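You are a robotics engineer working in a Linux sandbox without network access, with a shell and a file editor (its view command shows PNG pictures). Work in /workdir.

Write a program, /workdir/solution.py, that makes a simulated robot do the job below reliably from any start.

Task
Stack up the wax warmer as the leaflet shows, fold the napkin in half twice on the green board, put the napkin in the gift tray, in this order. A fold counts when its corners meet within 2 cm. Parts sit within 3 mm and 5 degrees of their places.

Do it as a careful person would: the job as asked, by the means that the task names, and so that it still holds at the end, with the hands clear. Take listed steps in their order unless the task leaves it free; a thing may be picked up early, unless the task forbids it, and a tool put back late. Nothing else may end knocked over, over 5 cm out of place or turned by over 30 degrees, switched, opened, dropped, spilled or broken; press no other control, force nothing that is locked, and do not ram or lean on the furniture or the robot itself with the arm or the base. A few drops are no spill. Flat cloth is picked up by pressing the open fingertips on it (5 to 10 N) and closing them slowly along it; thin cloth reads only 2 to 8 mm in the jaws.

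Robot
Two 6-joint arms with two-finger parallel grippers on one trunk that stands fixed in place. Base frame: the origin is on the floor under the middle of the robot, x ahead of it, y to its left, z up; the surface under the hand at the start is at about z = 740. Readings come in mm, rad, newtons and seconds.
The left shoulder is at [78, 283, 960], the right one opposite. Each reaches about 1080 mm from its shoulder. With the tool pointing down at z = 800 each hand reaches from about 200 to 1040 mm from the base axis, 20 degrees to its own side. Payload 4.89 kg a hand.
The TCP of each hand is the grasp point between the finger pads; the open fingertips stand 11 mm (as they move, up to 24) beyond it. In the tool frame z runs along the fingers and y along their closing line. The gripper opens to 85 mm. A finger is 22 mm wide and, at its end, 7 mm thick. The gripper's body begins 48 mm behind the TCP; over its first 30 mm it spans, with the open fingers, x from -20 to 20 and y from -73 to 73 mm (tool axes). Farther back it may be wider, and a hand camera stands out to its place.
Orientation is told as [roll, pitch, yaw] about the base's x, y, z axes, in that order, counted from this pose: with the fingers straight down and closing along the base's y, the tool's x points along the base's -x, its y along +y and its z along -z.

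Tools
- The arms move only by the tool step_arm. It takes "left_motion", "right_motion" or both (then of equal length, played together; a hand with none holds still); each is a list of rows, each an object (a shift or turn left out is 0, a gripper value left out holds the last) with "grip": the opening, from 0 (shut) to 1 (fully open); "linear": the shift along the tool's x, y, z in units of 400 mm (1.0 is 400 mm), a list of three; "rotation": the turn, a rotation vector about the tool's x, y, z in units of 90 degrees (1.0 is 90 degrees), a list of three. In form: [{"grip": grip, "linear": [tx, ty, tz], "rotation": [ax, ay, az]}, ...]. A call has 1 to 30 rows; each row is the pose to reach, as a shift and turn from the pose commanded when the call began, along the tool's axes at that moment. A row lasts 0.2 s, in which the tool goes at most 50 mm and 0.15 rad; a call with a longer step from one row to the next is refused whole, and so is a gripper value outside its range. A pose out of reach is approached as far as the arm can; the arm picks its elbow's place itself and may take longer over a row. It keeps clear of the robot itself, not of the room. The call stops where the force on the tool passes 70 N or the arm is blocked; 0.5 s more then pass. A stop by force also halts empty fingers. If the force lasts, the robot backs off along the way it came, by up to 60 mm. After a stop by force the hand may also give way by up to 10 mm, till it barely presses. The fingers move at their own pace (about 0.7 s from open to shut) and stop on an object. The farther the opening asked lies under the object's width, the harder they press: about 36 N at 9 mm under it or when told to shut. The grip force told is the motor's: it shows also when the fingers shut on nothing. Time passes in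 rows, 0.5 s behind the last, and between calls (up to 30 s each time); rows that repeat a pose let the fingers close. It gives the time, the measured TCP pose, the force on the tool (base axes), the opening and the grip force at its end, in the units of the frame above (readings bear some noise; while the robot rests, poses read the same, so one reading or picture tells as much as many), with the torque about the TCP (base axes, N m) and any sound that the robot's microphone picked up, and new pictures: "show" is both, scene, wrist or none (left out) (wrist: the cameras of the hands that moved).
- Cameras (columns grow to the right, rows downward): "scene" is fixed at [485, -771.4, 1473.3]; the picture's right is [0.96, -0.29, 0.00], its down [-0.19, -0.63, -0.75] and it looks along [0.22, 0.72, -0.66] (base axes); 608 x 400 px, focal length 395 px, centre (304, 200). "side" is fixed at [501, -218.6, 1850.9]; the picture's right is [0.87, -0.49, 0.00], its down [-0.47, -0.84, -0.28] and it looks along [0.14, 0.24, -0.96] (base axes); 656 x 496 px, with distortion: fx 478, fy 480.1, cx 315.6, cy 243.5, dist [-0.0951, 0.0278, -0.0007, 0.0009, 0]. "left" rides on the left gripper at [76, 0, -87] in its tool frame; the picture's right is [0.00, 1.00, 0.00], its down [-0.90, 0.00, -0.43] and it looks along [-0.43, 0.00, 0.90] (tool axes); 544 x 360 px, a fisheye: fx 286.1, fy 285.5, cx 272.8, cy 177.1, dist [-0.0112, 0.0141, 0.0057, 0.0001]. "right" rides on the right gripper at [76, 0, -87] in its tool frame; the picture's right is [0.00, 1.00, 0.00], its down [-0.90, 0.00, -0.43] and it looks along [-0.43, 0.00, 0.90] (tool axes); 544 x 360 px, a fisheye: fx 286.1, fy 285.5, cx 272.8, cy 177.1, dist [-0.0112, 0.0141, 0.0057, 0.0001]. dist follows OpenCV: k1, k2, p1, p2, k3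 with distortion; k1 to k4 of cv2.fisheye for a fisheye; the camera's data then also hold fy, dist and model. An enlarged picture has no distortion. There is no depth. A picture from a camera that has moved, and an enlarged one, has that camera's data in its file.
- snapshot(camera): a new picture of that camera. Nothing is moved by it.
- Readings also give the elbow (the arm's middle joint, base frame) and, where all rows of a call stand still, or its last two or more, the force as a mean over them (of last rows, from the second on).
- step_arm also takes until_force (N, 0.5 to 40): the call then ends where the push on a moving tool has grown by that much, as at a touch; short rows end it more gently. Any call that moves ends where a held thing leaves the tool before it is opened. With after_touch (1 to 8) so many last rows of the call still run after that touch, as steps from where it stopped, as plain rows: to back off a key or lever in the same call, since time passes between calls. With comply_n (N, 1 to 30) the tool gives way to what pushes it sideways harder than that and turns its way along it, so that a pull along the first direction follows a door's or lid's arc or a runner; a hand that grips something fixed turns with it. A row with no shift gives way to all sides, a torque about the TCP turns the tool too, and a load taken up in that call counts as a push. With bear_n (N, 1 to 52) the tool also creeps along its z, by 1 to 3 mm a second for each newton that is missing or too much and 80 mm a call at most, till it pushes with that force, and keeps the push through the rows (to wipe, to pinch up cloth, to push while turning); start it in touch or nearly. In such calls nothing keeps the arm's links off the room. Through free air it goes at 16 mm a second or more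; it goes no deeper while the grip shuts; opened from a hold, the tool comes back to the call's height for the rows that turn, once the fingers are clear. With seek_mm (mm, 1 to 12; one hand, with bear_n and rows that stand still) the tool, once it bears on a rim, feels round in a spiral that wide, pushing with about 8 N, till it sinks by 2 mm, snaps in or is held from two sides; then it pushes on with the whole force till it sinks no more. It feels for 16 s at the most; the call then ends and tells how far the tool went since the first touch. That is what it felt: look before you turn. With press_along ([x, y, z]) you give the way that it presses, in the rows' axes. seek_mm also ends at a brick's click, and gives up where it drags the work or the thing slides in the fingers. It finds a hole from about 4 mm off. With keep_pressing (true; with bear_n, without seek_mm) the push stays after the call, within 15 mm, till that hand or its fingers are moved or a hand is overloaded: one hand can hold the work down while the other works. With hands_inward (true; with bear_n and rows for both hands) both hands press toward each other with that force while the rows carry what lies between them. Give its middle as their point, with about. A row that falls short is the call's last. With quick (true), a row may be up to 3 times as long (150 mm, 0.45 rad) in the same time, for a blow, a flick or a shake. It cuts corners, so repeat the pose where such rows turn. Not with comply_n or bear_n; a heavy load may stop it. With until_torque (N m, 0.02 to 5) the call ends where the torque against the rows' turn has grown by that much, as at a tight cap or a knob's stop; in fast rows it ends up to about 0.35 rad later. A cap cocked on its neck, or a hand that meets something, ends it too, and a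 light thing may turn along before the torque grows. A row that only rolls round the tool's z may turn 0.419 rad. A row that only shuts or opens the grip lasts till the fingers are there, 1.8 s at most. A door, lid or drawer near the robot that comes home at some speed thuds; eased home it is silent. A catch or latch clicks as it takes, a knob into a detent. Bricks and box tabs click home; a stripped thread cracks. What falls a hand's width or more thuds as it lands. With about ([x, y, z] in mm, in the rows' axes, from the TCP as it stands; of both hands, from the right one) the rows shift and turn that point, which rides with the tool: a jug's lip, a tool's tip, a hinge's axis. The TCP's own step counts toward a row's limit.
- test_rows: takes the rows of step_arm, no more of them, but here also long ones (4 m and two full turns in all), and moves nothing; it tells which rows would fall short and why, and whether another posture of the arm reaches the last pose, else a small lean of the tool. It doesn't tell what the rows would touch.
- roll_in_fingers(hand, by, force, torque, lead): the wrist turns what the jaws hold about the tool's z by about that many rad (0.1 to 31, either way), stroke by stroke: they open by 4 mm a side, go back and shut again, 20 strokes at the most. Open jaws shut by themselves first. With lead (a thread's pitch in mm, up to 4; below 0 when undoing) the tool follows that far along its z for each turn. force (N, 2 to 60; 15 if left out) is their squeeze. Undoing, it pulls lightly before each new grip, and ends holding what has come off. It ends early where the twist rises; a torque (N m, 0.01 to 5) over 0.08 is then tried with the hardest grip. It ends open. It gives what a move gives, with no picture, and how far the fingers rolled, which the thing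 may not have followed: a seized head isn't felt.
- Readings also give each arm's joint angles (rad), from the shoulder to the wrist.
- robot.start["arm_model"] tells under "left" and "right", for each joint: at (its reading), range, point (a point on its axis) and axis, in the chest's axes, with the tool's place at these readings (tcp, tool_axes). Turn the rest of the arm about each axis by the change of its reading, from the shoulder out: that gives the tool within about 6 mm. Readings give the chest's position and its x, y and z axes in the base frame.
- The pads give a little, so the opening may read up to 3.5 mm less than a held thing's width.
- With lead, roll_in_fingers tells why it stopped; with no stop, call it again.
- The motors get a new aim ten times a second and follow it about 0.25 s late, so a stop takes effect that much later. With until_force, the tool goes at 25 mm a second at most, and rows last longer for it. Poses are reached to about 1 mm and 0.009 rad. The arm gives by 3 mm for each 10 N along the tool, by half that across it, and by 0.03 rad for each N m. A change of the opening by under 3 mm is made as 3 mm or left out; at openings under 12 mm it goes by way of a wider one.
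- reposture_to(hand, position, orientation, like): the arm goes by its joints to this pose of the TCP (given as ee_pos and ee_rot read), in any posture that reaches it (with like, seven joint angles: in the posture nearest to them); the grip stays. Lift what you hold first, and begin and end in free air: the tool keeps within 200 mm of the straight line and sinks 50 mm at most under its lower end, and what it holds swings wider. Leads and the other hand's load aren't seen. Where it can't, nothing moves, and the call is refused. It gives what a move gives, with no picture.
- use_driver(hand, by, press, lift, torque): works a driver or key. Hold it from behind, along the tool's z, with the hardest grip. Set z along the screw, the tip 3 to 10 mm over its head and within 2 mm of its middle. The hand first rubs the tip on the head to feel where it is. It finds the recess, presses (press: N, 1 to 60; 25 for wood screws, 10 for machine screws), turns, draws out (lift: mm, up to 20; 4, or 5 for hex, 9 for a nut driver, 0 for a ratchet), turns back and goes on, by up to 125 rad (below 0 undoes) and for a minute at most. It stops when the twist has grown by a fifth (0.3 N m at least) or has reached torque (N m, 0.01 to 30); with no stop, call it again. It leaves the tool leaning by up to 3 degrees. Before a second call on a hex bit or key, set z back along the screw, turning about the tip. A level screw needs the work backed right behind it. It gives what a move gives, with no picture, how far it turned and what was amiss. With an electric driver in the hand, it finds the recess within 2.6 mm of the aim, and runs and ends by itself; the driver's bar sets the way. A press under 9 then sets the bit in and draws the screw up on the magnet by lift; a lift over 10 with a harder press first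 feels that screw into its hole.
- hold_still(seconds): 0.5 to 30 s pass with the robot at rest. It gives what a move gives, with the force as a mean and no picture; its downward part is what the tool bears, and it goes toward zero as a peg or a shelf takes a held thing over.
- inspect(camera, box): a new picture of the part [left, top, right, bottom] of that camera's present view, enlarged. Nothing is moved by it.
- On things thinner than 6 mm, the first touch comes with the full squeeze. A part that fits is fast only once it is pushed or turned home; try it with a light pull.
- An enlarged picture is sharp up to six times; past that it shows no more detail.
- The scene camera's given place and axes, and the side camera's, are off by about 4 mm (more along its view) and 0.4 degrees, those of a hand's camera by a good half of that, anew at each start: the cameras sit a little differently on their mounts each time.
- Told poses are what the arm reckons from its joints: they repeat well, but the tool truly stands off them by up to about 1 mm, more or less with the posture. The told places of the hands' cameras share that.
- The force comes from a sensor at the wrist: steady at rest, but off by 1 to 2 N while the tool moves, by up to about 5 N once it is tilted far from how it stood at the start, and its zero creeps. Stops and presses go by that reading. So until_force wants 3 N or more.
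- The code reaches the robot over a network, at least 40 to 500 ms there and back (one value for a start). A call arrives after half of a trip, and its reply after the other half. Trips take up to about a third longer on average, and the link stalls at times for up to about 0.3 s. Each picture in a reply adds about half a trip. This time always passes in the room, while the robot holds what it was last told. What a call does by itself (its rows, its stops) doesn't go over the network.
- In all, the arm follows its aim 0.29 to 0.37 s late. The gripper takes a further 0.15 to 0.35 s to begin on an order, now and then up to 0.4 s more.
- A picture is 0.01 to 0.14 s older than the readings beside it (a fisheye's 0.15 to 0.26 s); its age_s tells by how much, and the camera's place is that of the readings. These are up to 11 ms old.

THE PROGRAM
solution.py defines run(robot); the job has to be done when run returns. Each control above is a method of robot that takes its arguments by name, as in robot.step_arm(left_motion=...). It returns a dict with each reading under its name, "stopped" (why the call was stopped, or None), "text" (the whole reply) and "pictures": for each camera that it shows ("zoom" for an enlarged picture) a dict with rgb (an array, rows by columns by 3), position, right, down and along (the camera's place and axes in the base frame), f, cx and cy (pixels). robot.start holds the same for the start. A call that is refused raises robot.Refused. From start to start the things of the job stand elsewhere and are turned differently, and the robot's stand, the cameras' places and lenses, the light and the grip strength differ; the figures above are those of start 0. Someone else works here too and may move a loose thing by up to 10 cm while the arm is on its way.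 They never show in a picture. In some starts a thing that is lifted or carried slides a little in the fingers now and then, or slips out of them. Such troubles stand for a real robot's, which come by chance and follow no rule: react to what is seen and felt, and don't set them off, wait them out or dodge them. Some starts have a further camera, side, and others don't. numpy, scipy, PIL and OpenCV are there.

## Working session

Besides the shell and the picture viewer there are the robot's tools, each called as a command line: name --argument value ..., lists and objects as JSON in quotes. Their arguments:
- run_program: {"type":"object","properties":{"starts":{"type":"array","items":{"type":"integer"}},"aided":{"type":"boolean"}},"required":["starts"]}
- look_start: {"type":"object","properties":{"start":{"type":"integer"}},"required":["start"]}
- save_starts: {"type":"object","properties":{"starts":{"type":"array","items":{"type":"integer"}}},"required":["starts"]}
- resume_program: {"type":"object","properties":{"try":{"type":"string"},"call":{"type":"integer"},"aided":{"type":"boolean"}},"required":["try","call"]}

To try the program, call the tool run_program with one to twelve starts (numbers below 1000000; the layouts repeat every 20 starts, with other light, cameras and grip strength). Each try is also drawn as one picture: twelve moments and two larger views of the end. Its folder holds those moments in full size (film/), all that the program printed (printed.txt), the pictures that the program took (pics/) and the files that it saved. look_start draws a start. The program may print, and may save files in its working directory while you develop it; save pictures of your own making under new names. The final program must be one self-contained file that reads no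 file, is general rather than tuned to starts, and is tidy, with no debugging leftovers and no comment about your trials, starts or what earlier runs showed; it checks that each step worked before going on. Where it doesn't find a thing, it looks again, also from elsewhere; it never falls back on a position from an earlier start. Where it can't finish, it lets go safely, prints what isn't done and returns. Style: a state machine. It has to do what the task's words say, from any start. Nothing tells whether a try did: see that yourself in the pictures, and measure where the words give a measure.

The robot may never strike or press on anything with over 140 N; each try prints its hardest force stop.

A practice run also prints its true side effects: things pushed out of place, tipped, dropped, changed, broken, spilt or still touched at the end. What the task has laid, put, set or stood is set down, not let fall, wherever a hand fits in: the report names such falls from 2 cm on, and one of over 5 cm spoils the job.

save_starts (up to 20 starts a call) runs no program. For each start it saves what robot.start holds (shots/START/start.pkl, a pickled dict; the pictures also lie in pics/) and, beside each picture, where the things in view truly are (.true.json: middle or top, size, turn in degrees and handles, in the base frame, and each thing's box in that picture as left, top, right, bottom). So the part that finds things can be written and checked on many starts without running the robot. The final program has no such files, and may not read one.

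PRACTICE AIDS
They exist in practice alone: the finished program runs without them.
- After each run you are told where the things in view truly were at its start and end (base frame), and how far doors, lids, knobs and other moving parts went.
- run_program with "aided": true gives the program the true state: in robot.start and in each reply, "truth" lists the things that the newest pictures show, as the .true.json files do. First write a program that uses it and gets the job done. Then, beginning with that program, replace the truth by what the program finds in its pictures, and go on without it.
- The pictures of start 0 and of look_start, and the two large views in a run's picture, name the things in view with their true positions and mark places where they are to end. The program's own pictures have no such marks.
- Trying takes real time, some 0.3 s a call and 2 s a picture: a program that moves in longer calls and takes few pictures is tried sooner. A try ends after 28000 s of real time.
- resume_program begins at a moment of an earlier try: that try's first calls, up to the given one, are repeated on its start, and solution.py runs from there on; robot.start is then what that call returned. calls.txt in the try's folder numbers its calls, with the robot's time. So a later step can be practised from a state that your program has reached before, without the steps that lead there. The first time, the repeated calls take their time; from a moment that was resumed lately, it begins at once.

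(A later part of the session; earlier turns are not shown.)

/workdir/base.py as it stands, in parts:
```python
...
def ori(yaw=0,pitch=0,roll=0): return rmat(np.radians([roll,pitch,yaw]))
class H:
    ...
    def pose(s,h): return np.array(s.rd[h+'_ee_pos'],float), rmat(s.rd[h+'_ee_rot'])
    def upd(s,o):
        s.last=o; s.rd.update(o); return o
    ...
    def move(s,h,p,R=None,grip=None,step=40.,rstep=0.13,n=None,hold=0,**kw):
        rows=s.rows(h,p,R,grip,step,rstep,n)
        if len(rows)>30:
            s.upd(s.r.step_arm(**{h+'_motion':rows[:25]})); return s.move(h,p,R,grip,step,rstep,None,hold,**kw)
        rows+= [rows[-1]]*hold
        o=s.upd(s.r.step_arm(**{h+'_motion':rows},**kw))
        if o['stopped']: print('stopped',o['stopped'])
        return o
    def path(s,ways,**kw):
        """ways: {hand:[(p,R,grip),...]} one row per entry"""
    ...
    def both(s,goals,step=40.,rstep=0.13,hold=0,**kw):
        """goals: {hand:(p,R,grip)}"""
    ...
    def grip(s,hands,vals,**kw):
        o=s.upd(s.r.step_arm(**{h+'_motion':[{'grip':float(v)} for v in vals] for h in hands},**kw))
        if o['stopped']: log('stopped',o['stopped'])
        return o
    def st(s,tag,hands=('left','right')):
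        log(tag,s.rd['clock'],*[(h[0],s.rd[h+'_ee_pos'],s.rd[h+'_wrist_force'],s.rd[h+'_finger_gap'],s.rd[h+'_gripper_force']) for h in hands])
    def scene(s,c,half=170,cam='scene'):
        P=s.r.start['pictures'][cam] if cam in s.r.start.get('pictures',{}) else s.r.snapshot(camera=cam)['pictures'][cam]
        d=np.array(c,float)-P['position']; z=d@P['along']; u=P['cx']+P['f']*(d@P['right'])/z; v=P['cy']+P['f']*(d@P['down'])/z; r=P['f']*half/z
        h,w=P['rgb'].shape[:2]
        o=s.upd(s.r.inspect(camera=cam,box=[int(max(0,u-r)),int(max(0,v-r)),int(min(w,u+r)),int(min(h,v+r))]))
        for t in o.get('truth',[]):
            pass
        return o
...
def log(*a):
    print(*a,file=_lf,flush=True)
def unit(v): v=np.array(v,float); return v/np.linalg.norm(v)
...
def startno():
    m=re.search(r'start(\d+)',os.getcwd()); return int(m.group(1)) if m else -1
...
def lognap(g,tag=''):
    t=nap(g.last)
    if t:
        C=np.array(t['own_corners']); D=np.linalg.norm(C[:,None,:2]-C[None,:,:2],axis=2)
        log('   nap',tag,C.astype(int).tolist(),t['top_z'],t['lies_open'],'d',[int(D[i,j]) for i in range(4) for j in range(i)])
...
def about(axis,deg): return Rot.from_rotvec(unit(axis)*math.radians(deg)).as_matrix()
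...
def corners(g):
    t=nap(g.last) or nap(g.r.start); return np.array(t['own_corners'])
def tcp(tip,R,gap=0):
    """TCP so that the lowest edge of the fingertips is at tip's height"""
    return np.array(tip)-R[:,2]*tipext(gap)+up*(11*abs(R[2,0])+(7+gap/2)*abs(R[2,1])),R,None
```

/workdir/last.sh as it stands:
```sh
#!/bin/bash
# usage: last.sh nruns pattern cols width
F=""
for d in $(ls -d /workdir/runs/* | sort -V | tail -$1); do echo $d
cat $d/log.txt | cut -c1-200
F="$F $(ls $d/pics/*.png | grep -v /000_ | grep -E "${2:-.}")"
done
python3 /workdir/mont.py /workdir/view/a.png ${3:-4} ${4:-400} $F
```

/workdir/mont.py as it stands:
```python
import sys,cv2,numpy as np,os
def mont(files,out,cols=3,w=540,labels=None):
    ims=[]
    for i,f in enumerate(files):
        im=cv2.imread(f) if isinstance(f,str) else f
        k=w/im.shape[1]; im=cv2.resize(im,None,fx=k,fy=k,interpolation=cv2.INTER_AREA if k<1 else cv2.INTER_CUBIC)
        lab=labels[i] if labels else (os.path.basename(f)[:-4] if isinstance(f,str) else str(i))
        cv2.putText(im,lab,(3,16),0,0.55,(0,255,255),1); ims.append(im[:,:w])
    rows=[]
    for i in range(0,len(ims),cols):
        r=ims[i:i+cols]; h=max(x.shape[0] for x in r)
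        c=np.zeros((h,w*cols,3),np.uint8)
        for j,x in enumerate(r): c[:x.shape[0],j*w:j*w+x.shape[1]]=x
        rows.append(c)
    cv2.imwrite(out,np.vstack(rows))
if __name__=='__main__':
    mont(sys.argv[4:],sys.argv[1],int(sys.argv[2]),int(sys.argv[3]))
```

run_program --starts '[2,22,42]' --aided true

```text
start 2: the program ran to its end; ended at 39 s after 16 calls; force stops 0; side effects: none; picture: runs/009_start2/film.png
truly, at the start (base frame, mm): warmer foot middle [743.0, 181.0, 750.0], turned 16.0 degrees; tealight cup middle [598.0, 156.0, 749.0], turned 165.0 degrees; tealight middle [848.0, 404.0, 756.0], turned -18.0 degrees; warmer sleeve middle [710.0, 287.0, 775.0], turned -91.0 degrees; copper collar middle [896.0, 222.0, 749.0], turned 101.0 degrees; melting dish middle [928.0, 312.0, 750.0], turned 38.0 degrees; wax tart middle [628.0, 260.0, 748.0], turned 148.0 degrees; pierced dome middle [624.0, 411.0, 760.0], turned 13.0 degrees; napkin middle [749.0, -82.0, 744.0], its own corners [[588.0, 46.0, 745.0], [619.0, -233.0, 745.0], [902.0, -206.0, 745.0], [870.0, 74.0, 745.0]], 100% lying open; green board top [760.0, -70.0, 744.0], turned -90.0 degrees; gift tray top [684.0, -377.0, 745.0], turned -92.0 degrees; gift tray middle [684.0, -377.0, 751.0], turned -92.0 degrees
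truly, at the end (base frame, mm): warmer foot middle [743.0, 181.0, 750.0], turned 16.0 degrees; tealight cup middle [598.0, 156.0, 749.0], turned 165.0 degrees; tealight middle [848.0, 404.0, 756.0], turned -18.0 degrees; warmer sleeve middle [710.0, 287.0, 775.0], turned -91.0 degrees; copper collar middle [896.0, 222.0, 749.0], turned 101.0 degrees; melting dish middle [928.0, 312.0, 750.0], turned 38.0 degrees; wax tart middle [628.0, 260.0, 748.0], turned 148.0 degrees; pierced dome middle [624.0, 411.0, 760.0], turned 13.0 degrees; napkin middle [707.0, -85.0, 746.0], its own corners [[757.0, 66.0, 745.0], [788.0, -214.0, 745.0], [793.0, -215.0, 745.0], [755.0, 64.0, 746.0]], 54% lying open; green board top [760.0, -70.0, 744.0], turned -90.0 degrees; gift tray top [684.0, -377.0, 745.0], turned -92.0 degrees; gift tray middle [684.0, -377.0, 751.0], turned -92.0 degrees; warmer leaflet middle [1106.0, 159.0, 873.0], turned -90.0 degrees; wax tablet middle [755.0, 670.0, 789.0], turned -82.0 degrees

start 22: the program ran to its end; ended at 37 s after 16 calls; force stops 0; side effects: none; picture: runs/009_start22/film.png
truly, at the start (base frame, mm): warmer foot middle [743.0, 181.0, 750.0], turned 16.0 degrees; tealight cup middle [598.0, 156.0, 749.0], turned 165.0 degrees; tealight middle [848.0, 404.0, 756.0], turned -18.0 degrees; warmer sleeve middle [710.0, 287.0, 775.0], turned -91.0 degrees; copper collar middle [896.0, 222.0, 749.0], turned 101.0 degrees; melting dish middle [928.0, 312.0, 750.0], turned 38.0 degrees; wax tart middle [628.0, 260.0, 748.0], turned 148.0 degrees; pierced dome middle [624.0, 411.0, 760.0], turned 13.0 degrees; napkin middle [749.0, -82.0, 744.0], its own corners [[588.0, 46.0, 745.0], [619.0, -233.0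, 745.0], [902.0, -206.0, 745.0], [870.0, 74.0, 745.0]], 100% lying open; green board top [760.0, -70.0, 744.0], turned -90.0 degrees; gift tray top [684.0, -377.0, 745.0], turned -92.0 degrees; gift tray middle [684.0, -377.0, 751.0], turned -92.0 degrees
truly, at the end (base frame, mm): warmer foot middle [743.0, 181.0, 750.0], turned 16.0 degrees; tealight cup middle [598.0, 156.0, 749.0], turned 165.0 degrees; tealight middle [848.0, 404.0, 756.0], turned -18.0 degrees; warmer sleeve middle [710.0, 287.0, 775.0], turned -91.0 degrees; copper collar middle [896.0, 222.0, 749.0], turned 101.0 degrees; melting dish middle [928.0, 312.0, 750.0], turned 38.0 degrees; wax tart middle [628.0, 260.0, 748.0], turned 148.0 degrees; pierced dome middle [624.0, 411.0, 760.0], turned 13.0 degrees; napkin middle [707.0, -84.0, 746.0], its own corners [[758.0, 68.0, 745.0], [790.0, -213.0, 745.0], [793.0, -214.0, 745.0], [755.0, 65.0, 746.0]], 53% lying open; green board top [760.0, -70.0, 744.0], turned -90.0 degrees; gift tray top [684.0, -377.0, 745.0], turned -92.0 degrees; gift tray middle [684.0, -377.0, 751.0], turned -92.0 degrees; warmer leaflet middle [1106.0, 159.0, 873.0], turned -90.0 degrees; wax tablet middle [755.0, 670.0, 789.0], turned -82.0 degrees

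start 42: the program ran to its end; ended at 35 s after 16 calls; force stops 0; side effects: none; picture: runs/009_start42/film.png
truly, at the start (base frame, mm): warmer foot middle [743.0, 181.0, 750.0], turned 16.0 degrees; tealight cup middle [598.0, 156.0, 749.0], turned 165.0 degrees; tealight middle [848.0, 404.0, 756.0], turned -18.0 degrees; warmer sleeve middle [710.0, 287.0, 775.0], turned -91.0 degrees; copper collar middle [896.0, 222.0, 749.0], turned 101.0 degrees; melting dish middle [928.0, 312.0, 750.0], turned 38.0 degrees; wax tart middle [628.0, 260.0, 748.0], turned 148.0 degrees; pierced dome middle [624.0, 411.0, 760.0], turned 13.0 degrees; napkin middle [749.0, -82.0, 744.0], its own corners [[588.0, 46.0, 745.0], [619.0, -233.0, 745.0], [902.0, -206.0, 745.0], [870.0, 74.0, 745.0]], 100% lying open; green board top [760.0, -70.0, 744.0], turned -90.0 degrees; gift tray top [684.0, -377.0, 745.0], turned -92.0 degrees; gift tray middle [684.0, -377.0, 751.0], turned -92.0 degrees
truly, at the end (base frame, mm): warmer foot middle [743.0, 181.0, 750.0], turned 16.0 degrees; tealight cup middle [598.0, 156.0, 749.0], turned 165.0 degrees; tealight middle [848.0, 404.0, 756.0], turned -18.0 degrees; warmer sleeve middle [710.0, 287.0, 775.0], turned -91.0 degrees; copper collar middle [896.0, 222.0, 749.0], turned 101.0 degrees; melting dish middle [928.0, 312.0, 750.0], turned 38.0 degrees; wax tart middle [628.0, 260.0, 748.0], turned 148.0 degrees; pierced dome middle [624.0, 411.0, 760.0], turned 13.0 degrees; napkin middle [696.0, -85.0, 747.0], its own corners [[743.0, 64.0, 745.0], [784.0, -171.0, 745.0], [776.0, -219.0, 745.0], [755.0, 49.0, 745.0]], 52% lying open; green board top [760.0, -70.0, 744.0], turned -90.0 degrees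; gift tray top [684.0, -377.0, 745.0], turned -92.0 degrees; gift tray middle [684.0, -377.0, 751.0], turned -92.0 degrees; warmer leaflet middle [1106.0, 159.0, 873.0], turned -90.0 degrees; wax tablet middle [755.0, 670.0, 789.0], turned -82.0 degrees
```

```bash
cd /workdir; ./last.sh 3 "zoom|right" 6 320
```

```text
/workdir/runs/009_start2
{'a1': 0, 'op': 40, 'side': 15, 'd': -1}
above 4.5 ('l', [730.2, 44.9, 773.8], [0.5, -0.4, 0.0], 40.5, 0.1) ('r', [758.1, -204.6, 774.0], [-0.3, 0.5, 0.3], 40.0, 0.1)
bear 6.5 ('l', [730.6, 45.0, 767.1], [-0.6, 0.0, 7.0], 40.7, 1.4) ('r', [758.4, -204.2, 767.4], [-1.3, -0.4, 7.0], 40.0, 0.9)
shut 16.4 ('l', [730.3, 45.0, 768.8], [0.3, -1.2, 7.4], 2.0, 42.9) ('r', [759.2, -204.6, 768.9], [-0.1, 1.7, 5.7], 2.0, 42.8)
   nap  [[607, 49, 745], [638, -231, 745], [886, -207, 745], [851, 72, 745]] 758.0 0.91 d [281, 378, 249, 245, 370, 281]
up 20.0 ('l', [731.1, 44.8, 911.1], [0.4, -0.4, -1.1], 2.0, 42.5) ('r', [758.4, -204.7, 911.2], [0.4, 0.5, -0.5], 2.0, 42.8)
   nap  [[737, 63, 760], [758, -217, 760], [759, -219, 759], [738, 61, 765]] 900.0 0.07 d [280, 282, 2, 2, 278, 280]
arc 26.1 ('l', [711.4, 42.7, 846.5], [1.2, -0.6, 0.0], 2.0, 42.8) ('r', [739.0, -206.3, 845.6], [0.1, -0.5, 0.0], 2.0, 43.1)
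   nap  [[765, 65, 745], [797, -212, 745], [803, -213, 745], [763, 64, 746]] 834.0 0.27 d [278, 280, 6, 2, 278, 279]
arc 29.5 ('l', [634.9, 36.4, 775.6], [0.9, -0.9, 0.1], 2.0, 42.8) ('r', [665.0, -213.5, 776.1], [-0.7, 0.2, 0.1], 2.0, 42.6)
   nap  [[756, 67, 745], [788, -213, 745], [793, -214, 745], [755, 65, 746]] 765.0 0.51 d [281, 283, 5, 2, 279, 281]
   nap  [[757, 66, 745], [788, -214, 745], [793, -215, 745], [755, 64, 746]] 758.0 0.54 d [281, 283, 5, 2, 279, 281]
   nap  [[757, 66, 745], [788, -214, 745], [793, -215, 745], [755, 64, 746]] 758.0 0.54 d [281, 283, 5, 2, 279, 281]
/workdir/runs/009_start22
{'a1': 30, 'op': 40, 'side': 15, 'd': -1}
above 4.7 ('l', [730.7, 45.4, 773.7], [-0.1, 0.0, 0.4], 40.4, 0.1) ('r', [759.3, -204.0, 775.2], [0.2, -0.5, 0.5], 40.4, 0.1)
bear 6.6 ('l', [731.1, 45.3, 767.9], [-1.4, 1.1, 6.3], 40.4, 0.5) ('r', [759.4, -204.3, 767.4], [-0.5, -0.8, 6.4], 40.4, 0.1)
shut 14.9 ('l', [731.2, 45.2, 769.4], [0.5, 0.0, 7.1], 1.9, 31.1) ('r', [758.9, -204.4, 768.9], [-1.0, -1.1, 6.4], 1.9, 9.9)
   nap  [[607, 48, 745], [638, -232, 745], [886, -208, 745], [852, 72, 745]] 759.0 0.91 d [281, 378, 249, 246, 371, 282]
up 18.4 ('l', [731.2, 44.7, 911.3], [-0.1, -0.1, -0.7], 1.9, 31.0) ('r', [758.6, -204.8, 910.6], [-0.1, -0.2, 0.3], 1.9, 10.5)
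   nap  [[734, 63, 760], [761, -218, 760], [762, -218, 758], [735, 60, 764]] 900.0 0.08 d [282, 282, 1, 3, 279, 279]
arc 24.4 ('l', [704.8, 41.5, 848.0], [1.2, 0.8, 0.1], 1.9, 31.5) ('r', [733.3, -207.8, 847.1], [-1.0, -0.1, -0.1], 1.9, 10.6)
   nap  [[763, 65, 745], [796, -213, 745], [816, -212, 745], [776, 63, 745]] 837.0 0.31 d [279, 282, 20, 13, 276, 277]
arc 27.8 ('l', [623.9, 34.9, 776.2], [0.8, 0.0, 0.2], 1.9, 30.1) ('r', [652.4, -214.0, 776.5], [-1.1, 0.4, 0.7], 1.9, 10.1)
   nap  [[758, 67, 745], [790, -213, 745], [793, -214, 745], [754, 65, 746]] 767.0 0.52 d [281, 283, 3, 4, 280, 281]
   nap  [[758, 68, 745], [790, -213, 745], [793, -214, 745], [755, 65, 746]] 759.0 0.53 d [282, 284, 3, 4, 280, 281]
   nap  [[758, 68, 745], [790, -213, 745], [793, -214, 745], [755, 65, 746]] 759.0 0.53 d [282, 284, 3, 4, 280, 281]
/workdir/runs/009_start42
{'a1': 30, 'op': 50, 'side': 45, 'd': -1}
above 4.6 ('l', [733.4, 15.3, 774.2], [0.6, -0.4, -0.3], 50.4, 0.1) ('r', [756.7, -174.6, 774.1], [-1.0, -0.2, 0.8], 50.4, 0.0)
bear 6.6 ('l', [733.5, 15.3, 765.8], [-1.3, 2.0, 8.2], 50.9, 2.3) ('r', [756.7, -174.5, 765.4], [-1.3, -0.4, 9.9], 50.9, 1.5)
shut 12.9 ('l', [733.4, 14.5, 769.3], [0.5, -2.5, 7.0], 1.9, 40.0) ('r', [757.0, -173.4, 769.0], [-1.4, 2.7, 7.1], 1.9, 40.1)
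   nap  [[613, 49, 745], [654, -230, 745], [872, -216, 745], [849, 64, 745]] 770.0 0.82 d [281, 370, 218, 236, 352, 280]
up 16.3 ('l', [733.9, 14.9, 910.2], [0.7, -4.1, -1.6], 1.9, 39.8) ('r', [755.0, -174.5, 909.1], [-1.0, 4.2, -0.3], 1.9, 39.9)
   nap  [[732, 59, 771], [767, -185, 761], [780, -226, 781], [759, 40, 766]] 905.0 0.13 d [246, 289, 43, 33, 225, 266]
arc 22.1 ('l', [707.5, 12.9, 846.3], [2.4, -4.8, -0.3], 1.9, 39.5) ('r', [730.0, -176.7, 846.8], [-0.7, 4.2, -0.5], 1.9, 39.7)
   nap  [[751, 59, 745], [817, -171, 745], [805, -217, 745], [762, 42, 745]] 842.0 0.27 d [239, 281, 47, 20, 219, 262]
arc 25.3 ('l', [627.5, 4.2, 776.8], [3.6, -5.1, 0.1], 1.9, 40.1) ('r', [650.9, -186.2, 776.7], [-1.1, 5.0, -0.7], 1.9, 40.0)
   nap  [[742, 62, 745], [785, -170, 745], [777, -220, 745], [754, 47, 745]] 772.0 0.48 d [235, 284, 50, 19, 219, 267]
   nap  [[743, 64, 745], [784, -171, 745], [776, -219, 745], [755, 49, 745]] 764.0 0.52 d [238, 284, 48, 19, 221, 268]
   nap  [[743, 64, 745], [784, -171, 745], [776, -219, 745], [755, 49, 745]] 764.0 0.52 d [238, 284, 48, 19, 221, 268]
```

View /workdir/view/a.png

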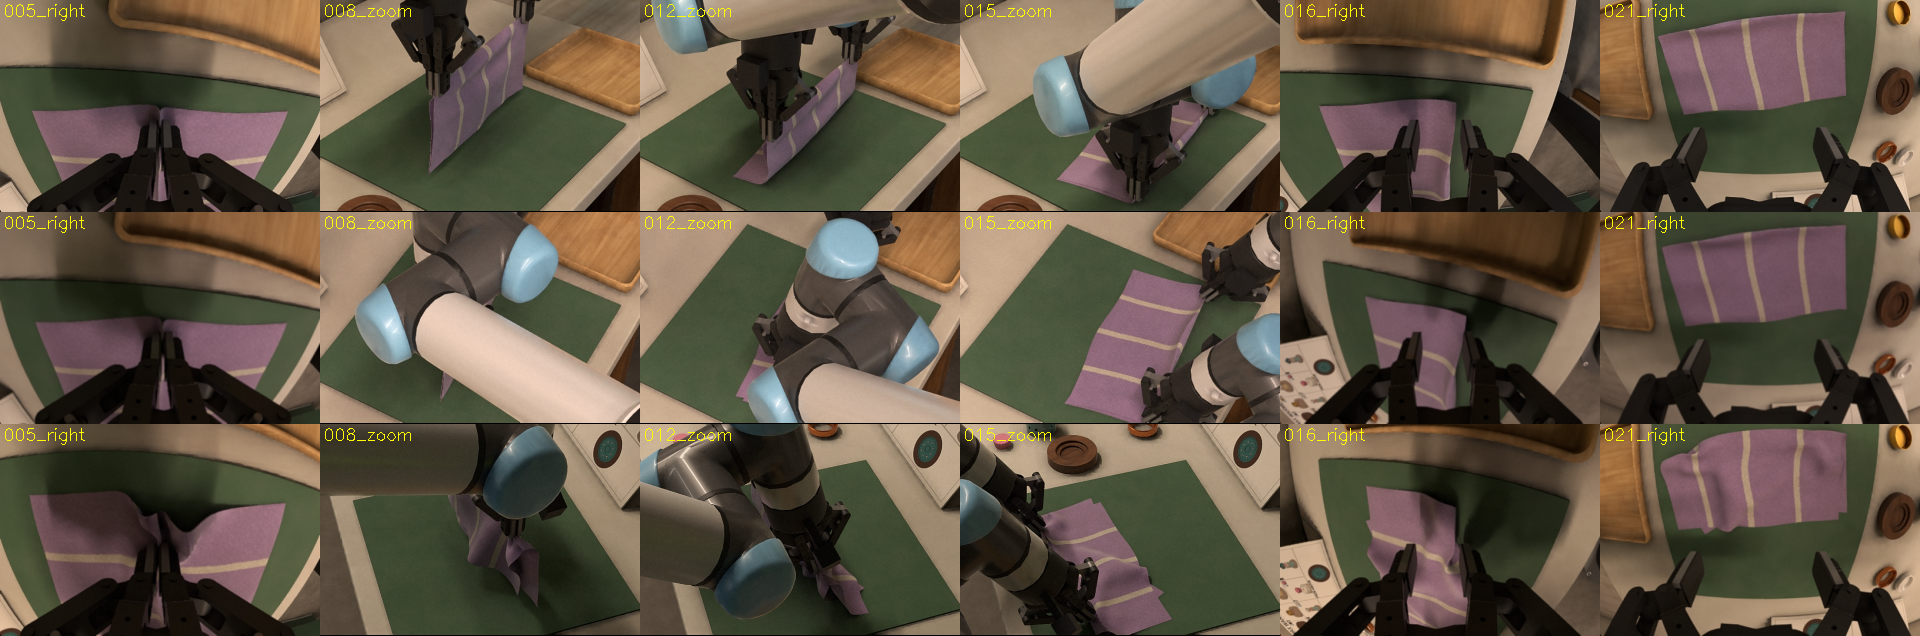

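```bash
cd /workdir; cat > cloth.py <<'E'
ZB=745.
def thing(g,name):
    for src in (g.last,g.r.start):
        for t in src.get('truth',[]):
            if t['name']==name and ('top' in t or name not in('gift tray','green board')): return t
def pinch(g,G,Rs,op=40,F=7,z=ZB,**kw):
    G={h:np.array([G[h][0],G[h][1],z]) for h in G}
    g.both({h:tcp(G[h]+up*45,Rs[h])[:2]+(op/85,) for h in G})
    g.both({h:tcp(G[h]+up*6,Rs[h]) for h in G}); g.st('above',G)
    g.grip(G,[op/85]*6,bear_n=F); g.st('bear',G)
    gaps=list(np.arange(op-4,11,-4))+[0,0,0,0]
    g.grip(G,np.array(gaps)/85,bear_n=F,**kw); g.st('shut',G); lognap(g)
    return G
def lay(g,S,Rs,dv,Hh,L,a1=0,zb=ZB,zend=7,n=24):
    ax=np.cross(up,dv); W={}
    for h in S:
        W[h]=[]
        for t in np.linspace(0,1,n+1)[1:]:
            q=S[h]+dv*np.interp(t,[0,.3,1],[0,.3*L,L]); q[2]=zb+np.interp(t,[0,.3,1],[Hh,Hh*.72,zend])
            W[h].append(tcp(q,about(ax,a1*t)@Rs[h]))
    g.path(W); g.st('laid',S); lognap(g)
def release(g,hands,op=34):
    Q={h:g.pose(h) for h in hands}
    g.path({h:[(Q[h][0]+up*2*min(i,4),Q[h][1],op/85*min(i,4)/4) for i in range(1,7)] for h in hands}); lognap(g,'open')
    g.both({h:(g.pose(h)[0]+up*60,Q[h][1],None) for h in hands},step=12)
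    g.both({h:(g.pose(h)[0]+up*110,Q[h][1],None) for h in hands}); lognap(g,'free')
def fold1(g,B,ins=15):
    C=corners(g); cen=C.mean(0)
    far=sorted(C[np.argsort(C[:,0])[2:]],key=lambda c:-c[1]); near=sorted(C[np.argsort(C[:,0])[:2]],key=lambda c:-c[1])
    ex=unit(far[0]+far[1]-near[0]-near[1]); ey=np.cross([0,0,1],ex); yaw=math.degrees(math.atan2(ex[1],ex[0]))
    G={'left':(far[0]+near[0])/2-ey*ins,'right':(far[1]+near[1])/2+ey*ins}
    Rs={h:ori(yaw+90) for h in G}
    G=pinch(g,G,Rs); Hh=145
    g.both({h:tcp(G[h]+up*Hh,Rs[h]) for h in G},step=12); lognap(g,'hang')
    m=(G['left']+G['right'])/2; w=np.linalg.norm(G['left']-G['right'])/2
    c=np.array([B[0]+45,B[1],ZB]); S={'left':c+[0,w,0],'right':c-[0,w,0]}; Rs={h:ori(90) for h in G}
    g.both({h:tcp(S[h]+up*Hh,Rs[h]) for h in G},step=10,hold=3)
    lay(g,S,Rs,np.array([-1.,0,0]),Hh,150)
    sp=(g.pose('left')[0]+g.pose('right')[0])/2
    release(g,G)
    return sp
def strip(g):
    C=corners(g); o=np.argsort(C[:,1]); r=C[o[:2]].mean(0); l=C[o[2:]].mean(0)
    ey=unit((l-r)*[1,1,0]); ex=np.cross(ey,up); return (l+r)/2,ex,ey
def fold2(g,B,P):
    m,ex,ey=strip(g); yaw=math.degrees(math.atan2(ex[1],ex[0]))
    fh,nh=('left','right') if m[1]>40 else ('right','left')
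    G={fh:m-ex*P['fi'],nh:m-ex*(138-P['ni'])}
    Rs={fh:ori(yaw,P['ft']),nh:ori(yaw,P['nt'])}
    sg={'left':1,'right':-1}
    g.both({h:tcp(G[h]+up*150+ey*sg[h]*170,Rs[h]) for h in G})
    g.both({h:tcp(G[h]+up*60,Rs[h])[:2]+(P['op']/85,) for h in G})
    G=pinch(g,G,Rs,op=P['op'],F=P['F'],z=ZB+2,show='wrist'); Hh=147
    g.both({h:tcp(G[h]+up*Hh,Rs[h]) for h in G},step=12); g.scene(m+up*60,150); lognap(g,'hang')
    S={h:G[h]+ey*45 for h in G}
    g.both({h:tcp(S[h]+up*Hh,Rs[h]) for h in G},step=10,hold=3)
    lay(g,S,Rs,-ey,Hh,150,zend=12)
    release(g,G)
    g.both({h:tcp(G[h]+up*170+ey*sg[h]*170,Rs[h]) for h in G})
    g.both({'left':(m+[-100,400,300],ori(0),1),'right':(m+[-50,-30,130],ori(0),1)},show='wrist'); lognap(g)
E
cat > solution.py <<'E'
exec(open('/workdir/base.py').read()); exec(open('/workdir/cloth.py').read())
def run(robot):
    g=H(robot); v=startno()//20
    P=[dict(fi=15,ni=15,ft=0,nt=-30,op=40,F=7),dict(fi=12,ni=12,ft=8,nt=-22,op=50,F=9),dict(fi=15,ni=20,ft=0,nt=-38,op=50,F=7)][v%3]; log(P)
    B=np.array(thing(g,'green board')['top'])
    fold1(g,B); fold2(g,B,P)
E
```

```text
(no output)
```

run_program --starts '[2,22,42]' --aided true

```text
start 2: the program ran to its end; ended at 76 s after 25 calls; force stops 0; side effects: none; picture: runs/010_start2/film.png
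truly, at the start (base frame, mm): warmer foot middle [743.0, 181.0, 750.0], turned 16.0 degrees; tealight cup middle [598.0, 156.0, 749.0], turned 165.0 degrees; tealight middle [848.0, 404.0, 756.0], turned -18.0 degrees; warmer sleeve middle [710.0, 287.0, 775.0], turned -91.0 degrees; copper collar middle [896.0, 222.0, 749.0], turned 101.0 degrees; melting dish middle [928.0, 312.0, 750.0], turned 38.0 degrees; wax tart middle [628.0, 260.0, 748.0], turned 148.0 degrees; pierced dome middle [624.0, 411.0, 760.0], turned 13.0 degrees; napkin middle [749.0, -82.0, 744.0], its own corners [[588.0, 46.0, 745.0], [619.0, -233.0, 745.0], [902.0, -206.0, 745.0], [870.0, 74.0, 745.0]], 100% lying open; green board top [760.0, -70.0, 744.0], turned -90.0 degrees; gift tray top [684.0, -377.0, 745.0], turned -92.0 degrees; gift tray middle [684.0, -377.0, 751.0], turned -92.0 degrees
truly, at the end (base frame, mm): warmer foot middle [743.0, 181.0, 750.0], turned 16.0 degrees; tealight cup middle [598.0, 156.0, 749.0], turned 165.0 degrees; tealight middle [848.0, 404.0, 756.0], turned -18.0 degrees; warmer sleeve middle [710.0, 287.0, 775.0], turned -91.0 degrees; copper collar middle [896.0, 222.0, 749.0], turned 101.0 degrees; melting dish middle [928.0, 312.0, 750.0], turned 38.0 degrees; wax tart middle [628.0, 260.0, 748.0], turned 148.0 degrees; pierced dome middle [624.0, 411.0, 760.0], turned 13.0 degrees; napkin middle [709.0, -125.0, 750.0], its own corners [[779.0, -50.0, 745.0], [762.0, -56.0, 745.0], [771.0, -68.0, 745.0], [778.0, -50.0, 745.0]], 26% lying open; green board top [760.0, -70.0, 744.0], turned -90.0 degrees; gift tray top [684.0, -377.0, 745.0], turned -92.0 degrees; gift tray middle [684.0, -377.0, 751.0], turned -92.0 degrees; wax tablet middle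 [755.0, 670.0, 789.0], turned -82.0 degrees

start 22: the program ran to its end; ended at 64 s after 25 calls; force stops 0; side effects: none; picture: runs/010_start22/film.png
truly, at the start (base frame, mm): warmer foot middle [743.0, 181.0, 750.0], turned 16.0 degrees; tealight cup middle [598.0, 156.0, 749.0], turned 165.0 degrees; tealight middle [848.0, 404.0, 756.0], turned -18.0 degrees; warmer sleeve middle [710.0, 287.0, 775.0], turned -91.0 degrees; copper collar middle [896.0, 222.0, 749.0], turned 101.0 degrees; melting dish middle [928.0, 312.0, 750.0], turned 38.0 degrees; wax tart middle [628.0, 260.0, 748.0], turned 148.0 degrees; pierced dome middle [624.0, 411.0, 760.0], turned 13.0 degrees; napkin middle [749.0, -82.0, 744.0], its own corners [[588.0, 46.0, 745.0], [619.0, -233.0, 745.0], [902.0, -206.0, 745.0], [870.0, 74.0, 745.0]], 100% lying open; green board top [760.0, -70.0, 744.0], turned -90.0 degrees; gift tray top [684.0, -377.0, 745.0], turned -92.0 degrees; gift tray middle [684.0, -377.0, 751.0], turned -92.0 degrees
truly, at the end (base frame, mm): warmer foot middle [743.0, 181.0, 750.0], turned 16.0 degrees; tealight cup middle [598.0, 156.0, 749.0], turned 165.0 degrees; tealight middle [848.0, 404.0, 756.0], turned -18.0 degrees; warmer sleeve middle [710.0, 287.0, 775.0], turned -91.0 degrees; copper collar middle [896.0, 222.0, 749.0], turned 101.0 degrees; melting dish middle [928.0, 312.0, 750.0], turned 38.0 degrees; wax tart middle [628.0, 260.0, 748.0], turned 148.0 degrees; pierced dome middle [624.0, 411.0, 760.0], turned 13.0 degrees; napkin middle [696.0, -122.0, 752.0], its own corners [[695.0, -14.0, 745.0], [689.0, -86.0, 749.0], [788.0, -75.0, 748.0], [768.0, -57.0, 745.0]], 31% lying open; green board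 top [760.0, -70.0, 744.0], turned -90.0 degrees; gift tray top [684.0, -377.0, 745.0], turned -92.0 degrees; gift tray middle [684.0, -377.0, 751.0], turned -92.0 degrees; wax tablet middle [755.0, 670.0, 789.0], turned -82.0 degrees

start 42: the program ran to its end; ended at 70 s after 25 calls; force stops 0; side effects: none; picture: runs/010_start42/film.png
truly, at the start (base frame, mm): warmer foot middle [743.0, 181.0, 750.0], turned 16.0 degrees; tealight cup middle [598.0, 156.0, 749.0], turned 165.0 degrees; tealight middle [848.0, 404.0, 756.0], turned -18.0 degrees; warmer sleeve middle [710.0, 287.0, 775.0], turned -91.0 degrees; copper collar middle [896.0, 222.0, 749.0], turned 101.0 degrees; melting dish middle [928.0, 312.0, 750.0], turned 38.0 degrees; wax tart middle [628.0, 260.0, 748.0], turned 148.0 degrees; pierced dome middle [624.0, 411.0, 760.0], turned 13.0 degrees; napkin middle [749.0, -82.0, 744.0], its own corners [[588.0, 46.0, 745.0], [619.0, -233.0, 745.0], [902.0, -206.0, 745.0], [870.0, 74.0, 745.0]], 100% lying open; green board top [760.0, -70.0, 744.0], turned -90.0 degrees; gift tray top [684.0, -377.0, 745.0], turned -92.0 degrees; gift tray middle [684.0, -377.0, 751.0], turned -92.0 degrees
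truly, at the end (base frame, mm): warmer foot middle [743.0, 181.0, 750.0], turned 16.0 degrees; tealight cup middle [598.0, 156.0, 749.0], turned 165.0 degrees; tealight middle [848.0, 404.0, 756.0], turned -18.0 degrees; warmer sleeve middle [710.0, 287.0, 775.0], turned -91.0 degrees; copper collar middle [896.0, 222.0, 749.0], turned 101.0 degrees; melting dish middle [928.0, 312.0, 750.0], turned 38.0 degrees; wax tart middle [628.0, 260.0, 748.0], turned 148.0 degrees; pierced dome middle [624.0, 411.0, 760.0], turned 13.0 degrees; napkin middle [708.0, -131.0, 752.0], its own corners [[772.0, -52.0, 745.0], [761.0, -58.0, 745.0], [763.0, -71.0, 745.0], [767.0, -56.0, 746.0]], 26% lying open; green board top [760.0, -70.0, 744.0], turned -90.0 degrees; gift tray top [684.0, -377.0, 745.0], turned -92.0 degrees; gift tray middle [684.0, -377.0, 751.0], turned -92.0 degrees; wax tablet middle [755.0, 670.0, 789.0], turned -82.0 degrees
```

```bash
cd /workdir; ./last.sh 3 "zoom|right|left" 5 380
```

```text
/workdir/runs/010_start2
{'fi': 15, 'ni': 15, 'ft': 0, 'nt': -30, 'op': 40, 'F': 7}
above 4.4 ('l', [729.8, 44.8, 775.5], [0.5, -0.8, 0.4], 40.5, 0.1) ('r', [758.3, -205.0, 776.0], [0.0, -0.1, 0.7], 40.0, 0.0)
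bear 6.4 ('l', [730.5, 44.9, 767.0], [-1.3, 0.1, 7.3], 40.7, 1.2) ('r', [758.3, -204.4, 767.4], [-1.0, 0.1, 7.1], 40.0, 1.1)
shut 17.3 ('l', [730.4, 45.1, 768.7], [0.5, -1.5, 6.8], 2.4, 5.7) ('r', [759.1, -204.6, 769.0], [-1.2, 0.3, 7.7], 2.0, 43.0)
   nap  [[606, 48, 745], [637, -232, 745], [886, -207, 745], [851, 73, 745]] 758.0 0.91 d [281, 378, 250, 246, 372, 282]
   nap hang [[737, 63, 760], [761, -218, 759], [762, -217, 759], [738, 59, 764]] 899.0 0.08 d [282, 281, 1, 4, 277, 277]
laid 29.4 ('l', [655.3, 55.9, 776.4], [0.5, -0.3, 0.2], 2.4, 5.7) ('r', [653.8, -195.3, 776.7], [-0.3, 0.4, 0.3], 2.0, 42.9)
   nap  [[779, 71, 745], [775, -210, 745], [781, -212, 745], [778, 70, 746]] 765.0 0.5 d [281, 283, 6, 1, 280, 282]
   nap open [[779, 71, 745], [774, -211, 745], [780, -212, 745], [779, 69, 746]] 758.0 0.53 d [282, 283, 6, 2, 280, 281]
   nap free [[779, 71, 745], [774, -211, 745], [780, -212, 745], [779, 69, 746]] 758.0 0.53 d [282, 283, 6, 2, 280, 281]
above 41.6 ('r', [763.6, -70.1, 777.9], [-0.3, 0.2, -0.2], 40.5, 0.0) ('l', [642.6, -69.8, 780.0], [1.0, -0.7, 0.9], 40.0, 0.0)
bear 43.6 ('r', [764.0, -70.4, 767.8], [-0.3, 0.8, 7.1], 40.7, 0.7) ('l', [650.6, -70.0, 769.2], [0.1, -0.2, 5.3], 40.0, 0.7)
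shut 54.0 ('r', [764.0, -70.3, 769.6], [1.6, -0.3, 7.2], 3.5, 12.7) ('l', [651.2, -70.4, 770.8], [1.3, -0.9, 9.4], 6.4, 25.9)
   nap  [[777, 57, 745], [775, -194, 745], [784, -195, 745], [778, 54, 745]] 768.0 0.46 d [251, 252, 9, 3, 248, 249]
   nap hang [[778, -63, 761], [768, -70, 763], [764, -76, 764], [776, -62, 765]] 908.0 0.07 d [12, 19, 7, 2, 11, 18]
laid 65.8 ('r', [762.7, -175.2, 781.3], [-2.3, 0.7, 0.0], 3.5, 12.9) ('l', [642.6, -174.5, 783.8], [3.4, -0.3, 0.2], 2.9, 10.5)
   nap  [[779, -49, 745], [763, -55, 745], [771, -67, 745], [778, -49, 746]] 776.0 0.24 d [17, 19, 14, 1, 16, 19]
   nap open [[779, -50, 745], [762, -56, 745], [771, -68, 745], [778, -50, 745]] 770.0 0.26 d [18, 19, 15, 1, 17, 19]
   nap free [[779, -50, 745], [762, -56, 745], [771, -68, 745], [778, -50, 745]] 770.0 0.26 d [18, 19, 15, 1, 17, 19]
   nap  [[779, -50, 745], [762, -56, 745], [771, -68, 745], [778, -50, 745]] 770.0 0.26 d [18, 19, 15, 1, 17, 19]
/workdir/runs/010_start22
{'fi': 12, 'ni': 12, 'ft': 8, 'nt': -22, 'op': 50, 'F': 9}
above 4.3 ('l', [730.6, 45.0, 775.2], [0.1, -0.3, -0.1], 40.4, 0.1) ('r', [759.4, -204.6, 775.7], [0.2, -0.4, 0.8], 40.4, 0.1)
bear 6.2 ('l', [731.4, 44.7, 767.8], [-2.0, 0.9, 7.8], 40.8, 0.6) ('r', [759.0, -204.6, 767.3], [-1.3, 0.0, 8.3], 40.8, 0.2)
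shut 10.0 ('l', [730.8, 45.1, 769.4], [-0.3, -0.1, 5.9], 1.9, 31.1) ('r', [758.9, -204.4, 768.9], [-2.1, -1.2, 6.4], 1.9, 30.3)
   nap  [[606, 48, 745], [638, -232, 745], [886, -207, 745], [851, 73, 745]] 758.0 0.91 d [281, 378, 249, 246, 372, 282]
   nap hang [[732, 62, 759], [761, -217, 759], [762, -218, 759], [734, 60, 764]] 899.0 0.07 d [280, 281, 1, 2, 278, 279]
laid 21.8 ('l', [655.2, 56.0, 776.4], [-0.4, -0.4, 0.6], 1.9, 30.7) ('r', [654.4, -196.2, 775.8], [-0.4, -0.3, 1.1], 1.9, 31.2)
   nap  [[776, 73, 745], [778, -208, 745], [783, -210, 745], [778, 70, 745]] 765.0 0.51 d [281, 283, 5, 3, 278, 280]
   nap open [[776, 74, 745], [777, -208, 745], [782, -210, 745], [778, 70, 745]] 758.0 0.54 d [282, 284, 5, 4, 278, 280]
   nap free [[776, 74, 745], [777, -208, 745], [782, -210, 745], [778, 70, 745]] 758.0 0.54 d [282, 284, 5, 4, 278, 280]
above 33.8 ('r', [770.3, -68.4, 778.2], [0.3, -1.7, 0.7], 50.4, 0.1) ('l', [643.4, -69.7, 778.8], [0.6, 0.2, 0.5], 50.4, 0.1)
bear 35.7 ('r', [768.8, -68.6, 766.8], [0.5, -0.9, 5.8], 50.4, 0.4) ('l', [649.1, -70.1, 768.7], [-1.2, 0.1, 8.2], 50.9, 1.5)
shut 41.8 ('r', [768.9, -68.8, 770.0], [0.3, -0.2, 7.8], 1.9, 31.2) ('l', [649.2, -70.9, 771.6], [1.1, -2.2, 10.5], 9.6, 30.9)
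   nap  [[772, 58, 745], [778, -190, 745], [793, -182, 745], [782, 42, 745]] 768.0 0.44 d [248, 240, 17, 18, 232, 224]
   nap hang [[709, -32, 745], [709, -104, 745], [784, -64, 777], [783, -26, 791]] 910.0 0.13 d [72, 81, 85, 74, 107, 38]
laid 53.2 ('r', [771.4, -173.1, 781.8], [0.7, -1.2, 0.8], 1.9, 30.4) ('l', [644.6, -175.3, 783.7], [-0.5, 1.1, -0.3], 9.6, 30.1)
   nap  [[693, -15, 745], [689, -87, 749], [788, -75, 749], [768, -57, 745]] 782.0 0.28 d [72, 112, 99, 85, 84, 26]
   nap open [[695, -14, 745], [689, -86, 749], [788, -75, 748], [768, -57, 745]] 772.0 0.31 d [72, 111, 99, 84, 84, 26]
   nap free [[695, -14, 745], [689, -86, 749], [788, -75, 748], [768, -57, 745]] 772.0 0.31 d [72, 111, 99, 84, 84, 26]
   nap  [[695, -14, 745], [689, -86, 749], [788, -75, 748], [768, -57, 745]] 772.0 0.31 d [72, 111, 99, 84, 84, 26]
/workdir/runs/010_start42
{'fi': 15, 'ni': 20, 'ft': 0, 'nt': -38, 'op': 50, 'F': 7}
above 4.3 ('l', [730.9, 45.5, 775.3], [0.8, 0.0, -0.5], 40.0, 0.1) ('r', [758.7, -205.1, 775.4], [0.0, 0.5, -0.5], 40.0, 0.0)
bear 6.2 ('l', [731.3, 45.3, 767.6], [-1.6, 0.9, 8.7], 40.3, 1.8) ('r', [758.5, -204.9, 767.1], [-1.8, -0.1, 8.3], 40.3, 1.3)
shut 14.8 ('l', [730.8, 44.6, 769.4], [-0.8, 1.5, 6.7], 2.4, 5.0) ('r', [759.2, -204.6, 769.0], [-1.4, -0.1, 5.6], 2.4, 6.2)
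   nap  [[605, 48, 745], [638, -232, 745], [886, -207, 745], [851, 73, 745]] 759.0 0.91 d [281, 379, 249, 247, 372, 282]
   nap hang [[721, 61, 758], [756, -218, 760], [758, -219, 759], [725, 58, 762]] 900.0 0.08 d [281, 282, 2, 5, 277, 278]
laid 26.6 ('l', [655.5, 56.3, 776.8], [0.7, -0.1, -0.8], 2.4, 4.5) ('r', [655.2, -195.4, 776.5], [-0.1, 0.2, 0.8], 2.4, 5.7)
   nap  [[778, 74, 745], [779, -207, 745], [783, -210, 745], [777, 71, 746]] 766.0 0.52 d [281, 284, 5, 3, 278, 281]
   nap open [[778, 74, 745], [779, -207, 745], [784, -210, 745], [778, 71, 746]] 758.0 0.54 d [281, 284, 5, 3, 278, 281]
   nap free [[778, 74, 745], [779, -207, 745], [784, -210, 745], [778, 71, 746]] 758.0 0.54 d [281, 284, 5, 3, 278, 281]
above 38.4 ('r', [764.5, -68.2, 776.5], [-0.2, 0.0, -0.5], 49.6, 0.0) ('l', [646.8, -70.2, 778.6], [3.1, -2.1, -1.1], 50.4, 0.0)
bear 40.4 ('r', [765.0, -68.1, 766.2], [-2.1, -0.4, 10.1], 50.4, 1.9) ('l', [658.3, -70.4, 768.1], [0.0, -2.3, 9.8], 50.9, 1.7)
shut 49.7 ('r', [765.6, -67.2, 770.0], [-0.9, 0.9, 6.8], 7.7, 20.1) ('l', [658.2, -69.9, 770.7], [3.6, -1.9, 11.0], 6.7, 18.9)
   nap  [[777, 56, 745], [779, -191, 745], [785, -194, 745], [783, 42, 745]] 769.0 0.45 d [247, 250, 6, 15, 233, 236]
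   nap hang [[776, -55, 761], [774, -68, 763], [769, -69, 767], [776, -45, 784]] 909.0 0.1 d [13, 15, 5, 10, 23, 25]
laid 61.0 ('r', [767.0, -173.2, 781.3], [-2.9, 0.2, 3.4], 2.9, 39.4) ('l', [648.9, -175.4, 783.4], [5.2, -1.2, -1.0], 6.4, 16.7)
   nap  [[773, -52, 745], [761, -59, 745], [764, -71, 745], [768, -56, 746]] 780.0 0.23 d [13, 21, 12, 6, 7, 15]
   nap open [[773, -52, 745], [761, -58, 745], [763, -71, 745], [767, -56, 746]] 778.0 0.25 d [13, 21, 13, 7, 6, 15]
   nap free [[772, -52, 745], [761, -58, 745], [763, -71, 745], [767, -56, 746]] 777.0 0.26 d [12, 21, 13, 6, 6, 15]
   nap  [[772, -52, 745], [761, -58, 745], [763, -71, 745], [767, -56, 746]] 777.0 0.26 d [12, 21, 13, 6, 6, 15]
```

View /workdir/view/a.png

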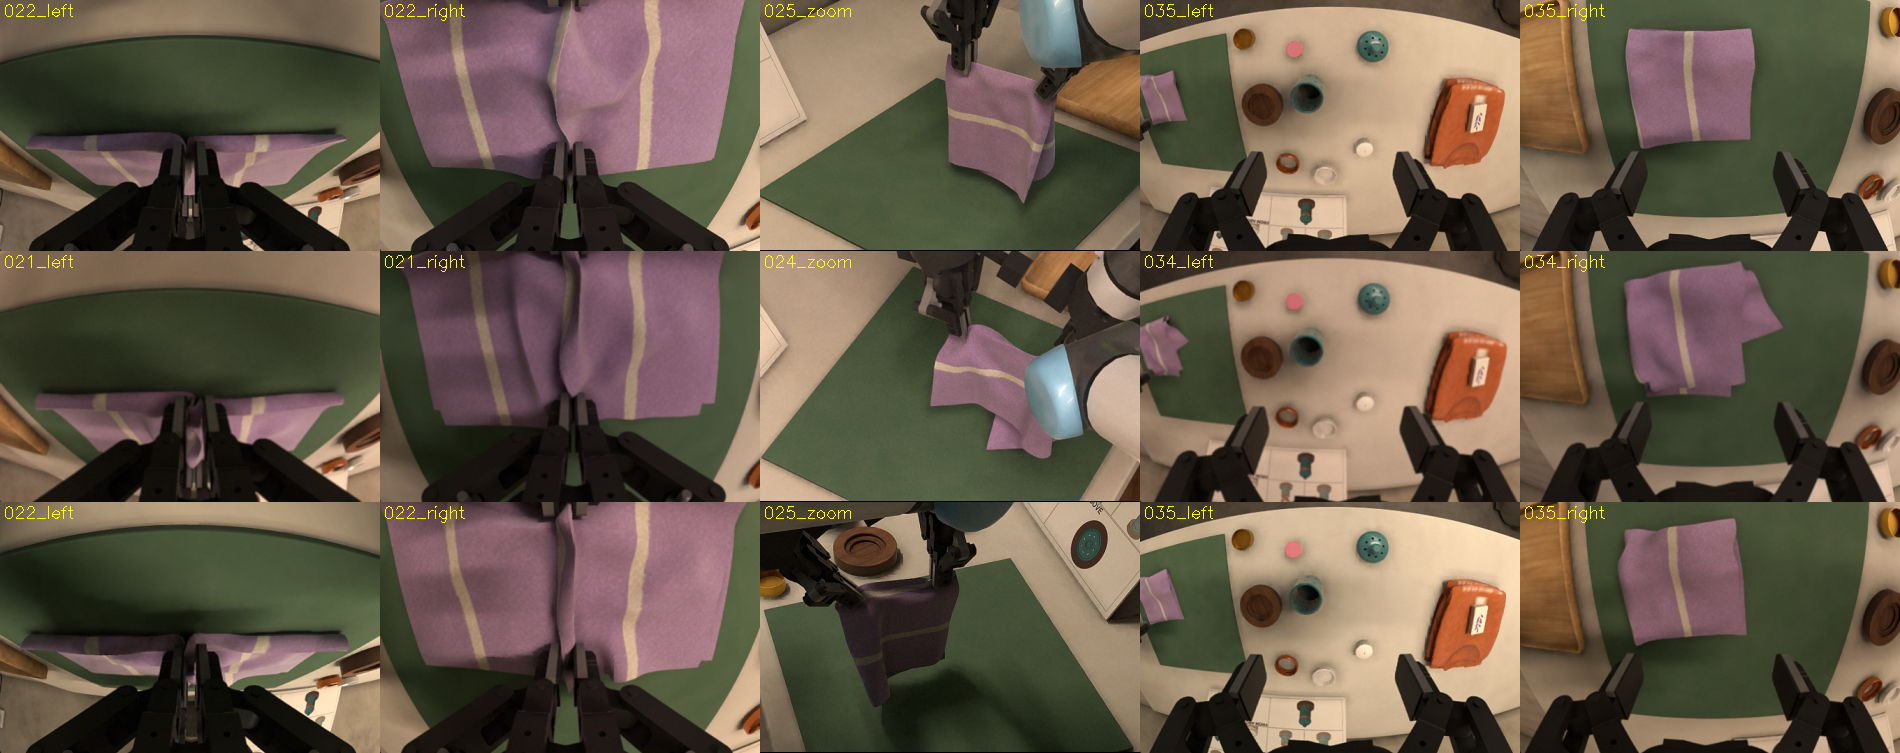

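```bash
cd /workdir; cat >> base.py <<'E'
def counter():
    f='/workdir/counter.txt'; n=int(open(f).read()); open(f,'w').write(str(n+1)); return n
E
echo 0 > counter.txt; cat > solution.py <<'E'
exec(open('/workdir/base.py').read()); exec(open('/workdir/cloth.py').read())
def run(robot):
    g=H(robot); v=counter(); g.upd(robot.hold_still(seconds=.5))
    P=[dict(at=[710,-180],yaw=0,op=45,H=150),dict(at=[710,-180],yaw=0,op=45,H=60),dict(at=[710,-172],yaw=90,op=45,H=150)][v%3]; log(P)
    Tr=np.array([684,-377,745.])
    Rs={'right':ori(P['yaw'])}
    G=pinch(g,{'right':np.array(P['at']+[0.])},Rs,op=P['op'],z=765,show='wrist'); q=G['right']; q[2]=745
    g.move('left',[600,50,900],ori(-70,-45))
    g.move('right',tcp(q+up*P['H'],Rs['right'])[0],step=12); robot.snapshot(camera='left'); g.scene(q+up*60,150); lognap(g,'hang')
    if P['H']>100:
        S=Tr+[0,70,0]
        g.move('right',tcp(S+up*(P['H']+15),Rs['right'])[0],step=15,hold=3)
        g.move('right',tcp(S+up*(P['H']-5),Rs['right'])[0],step=10)
        lay(g,{'right':S},Rs,np.array([0,-1.,0]),P['H']-5,125,zend=15)
    else:
        g.move('right',tcp(Tr+[0,10,P['H']],Rs['right'])[0],step=10); g.scene(Tr,150); lognap(g)
        g.move('right',tcp(Tr+[0,-62,15],Rs['right'])[0],step=8)
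    release(g,['right'])
    g.move('right',Tr+[30,0,140],ori(0),grip=1,show='wrist'); lognap(g)
E
```

```text
(no output)
```

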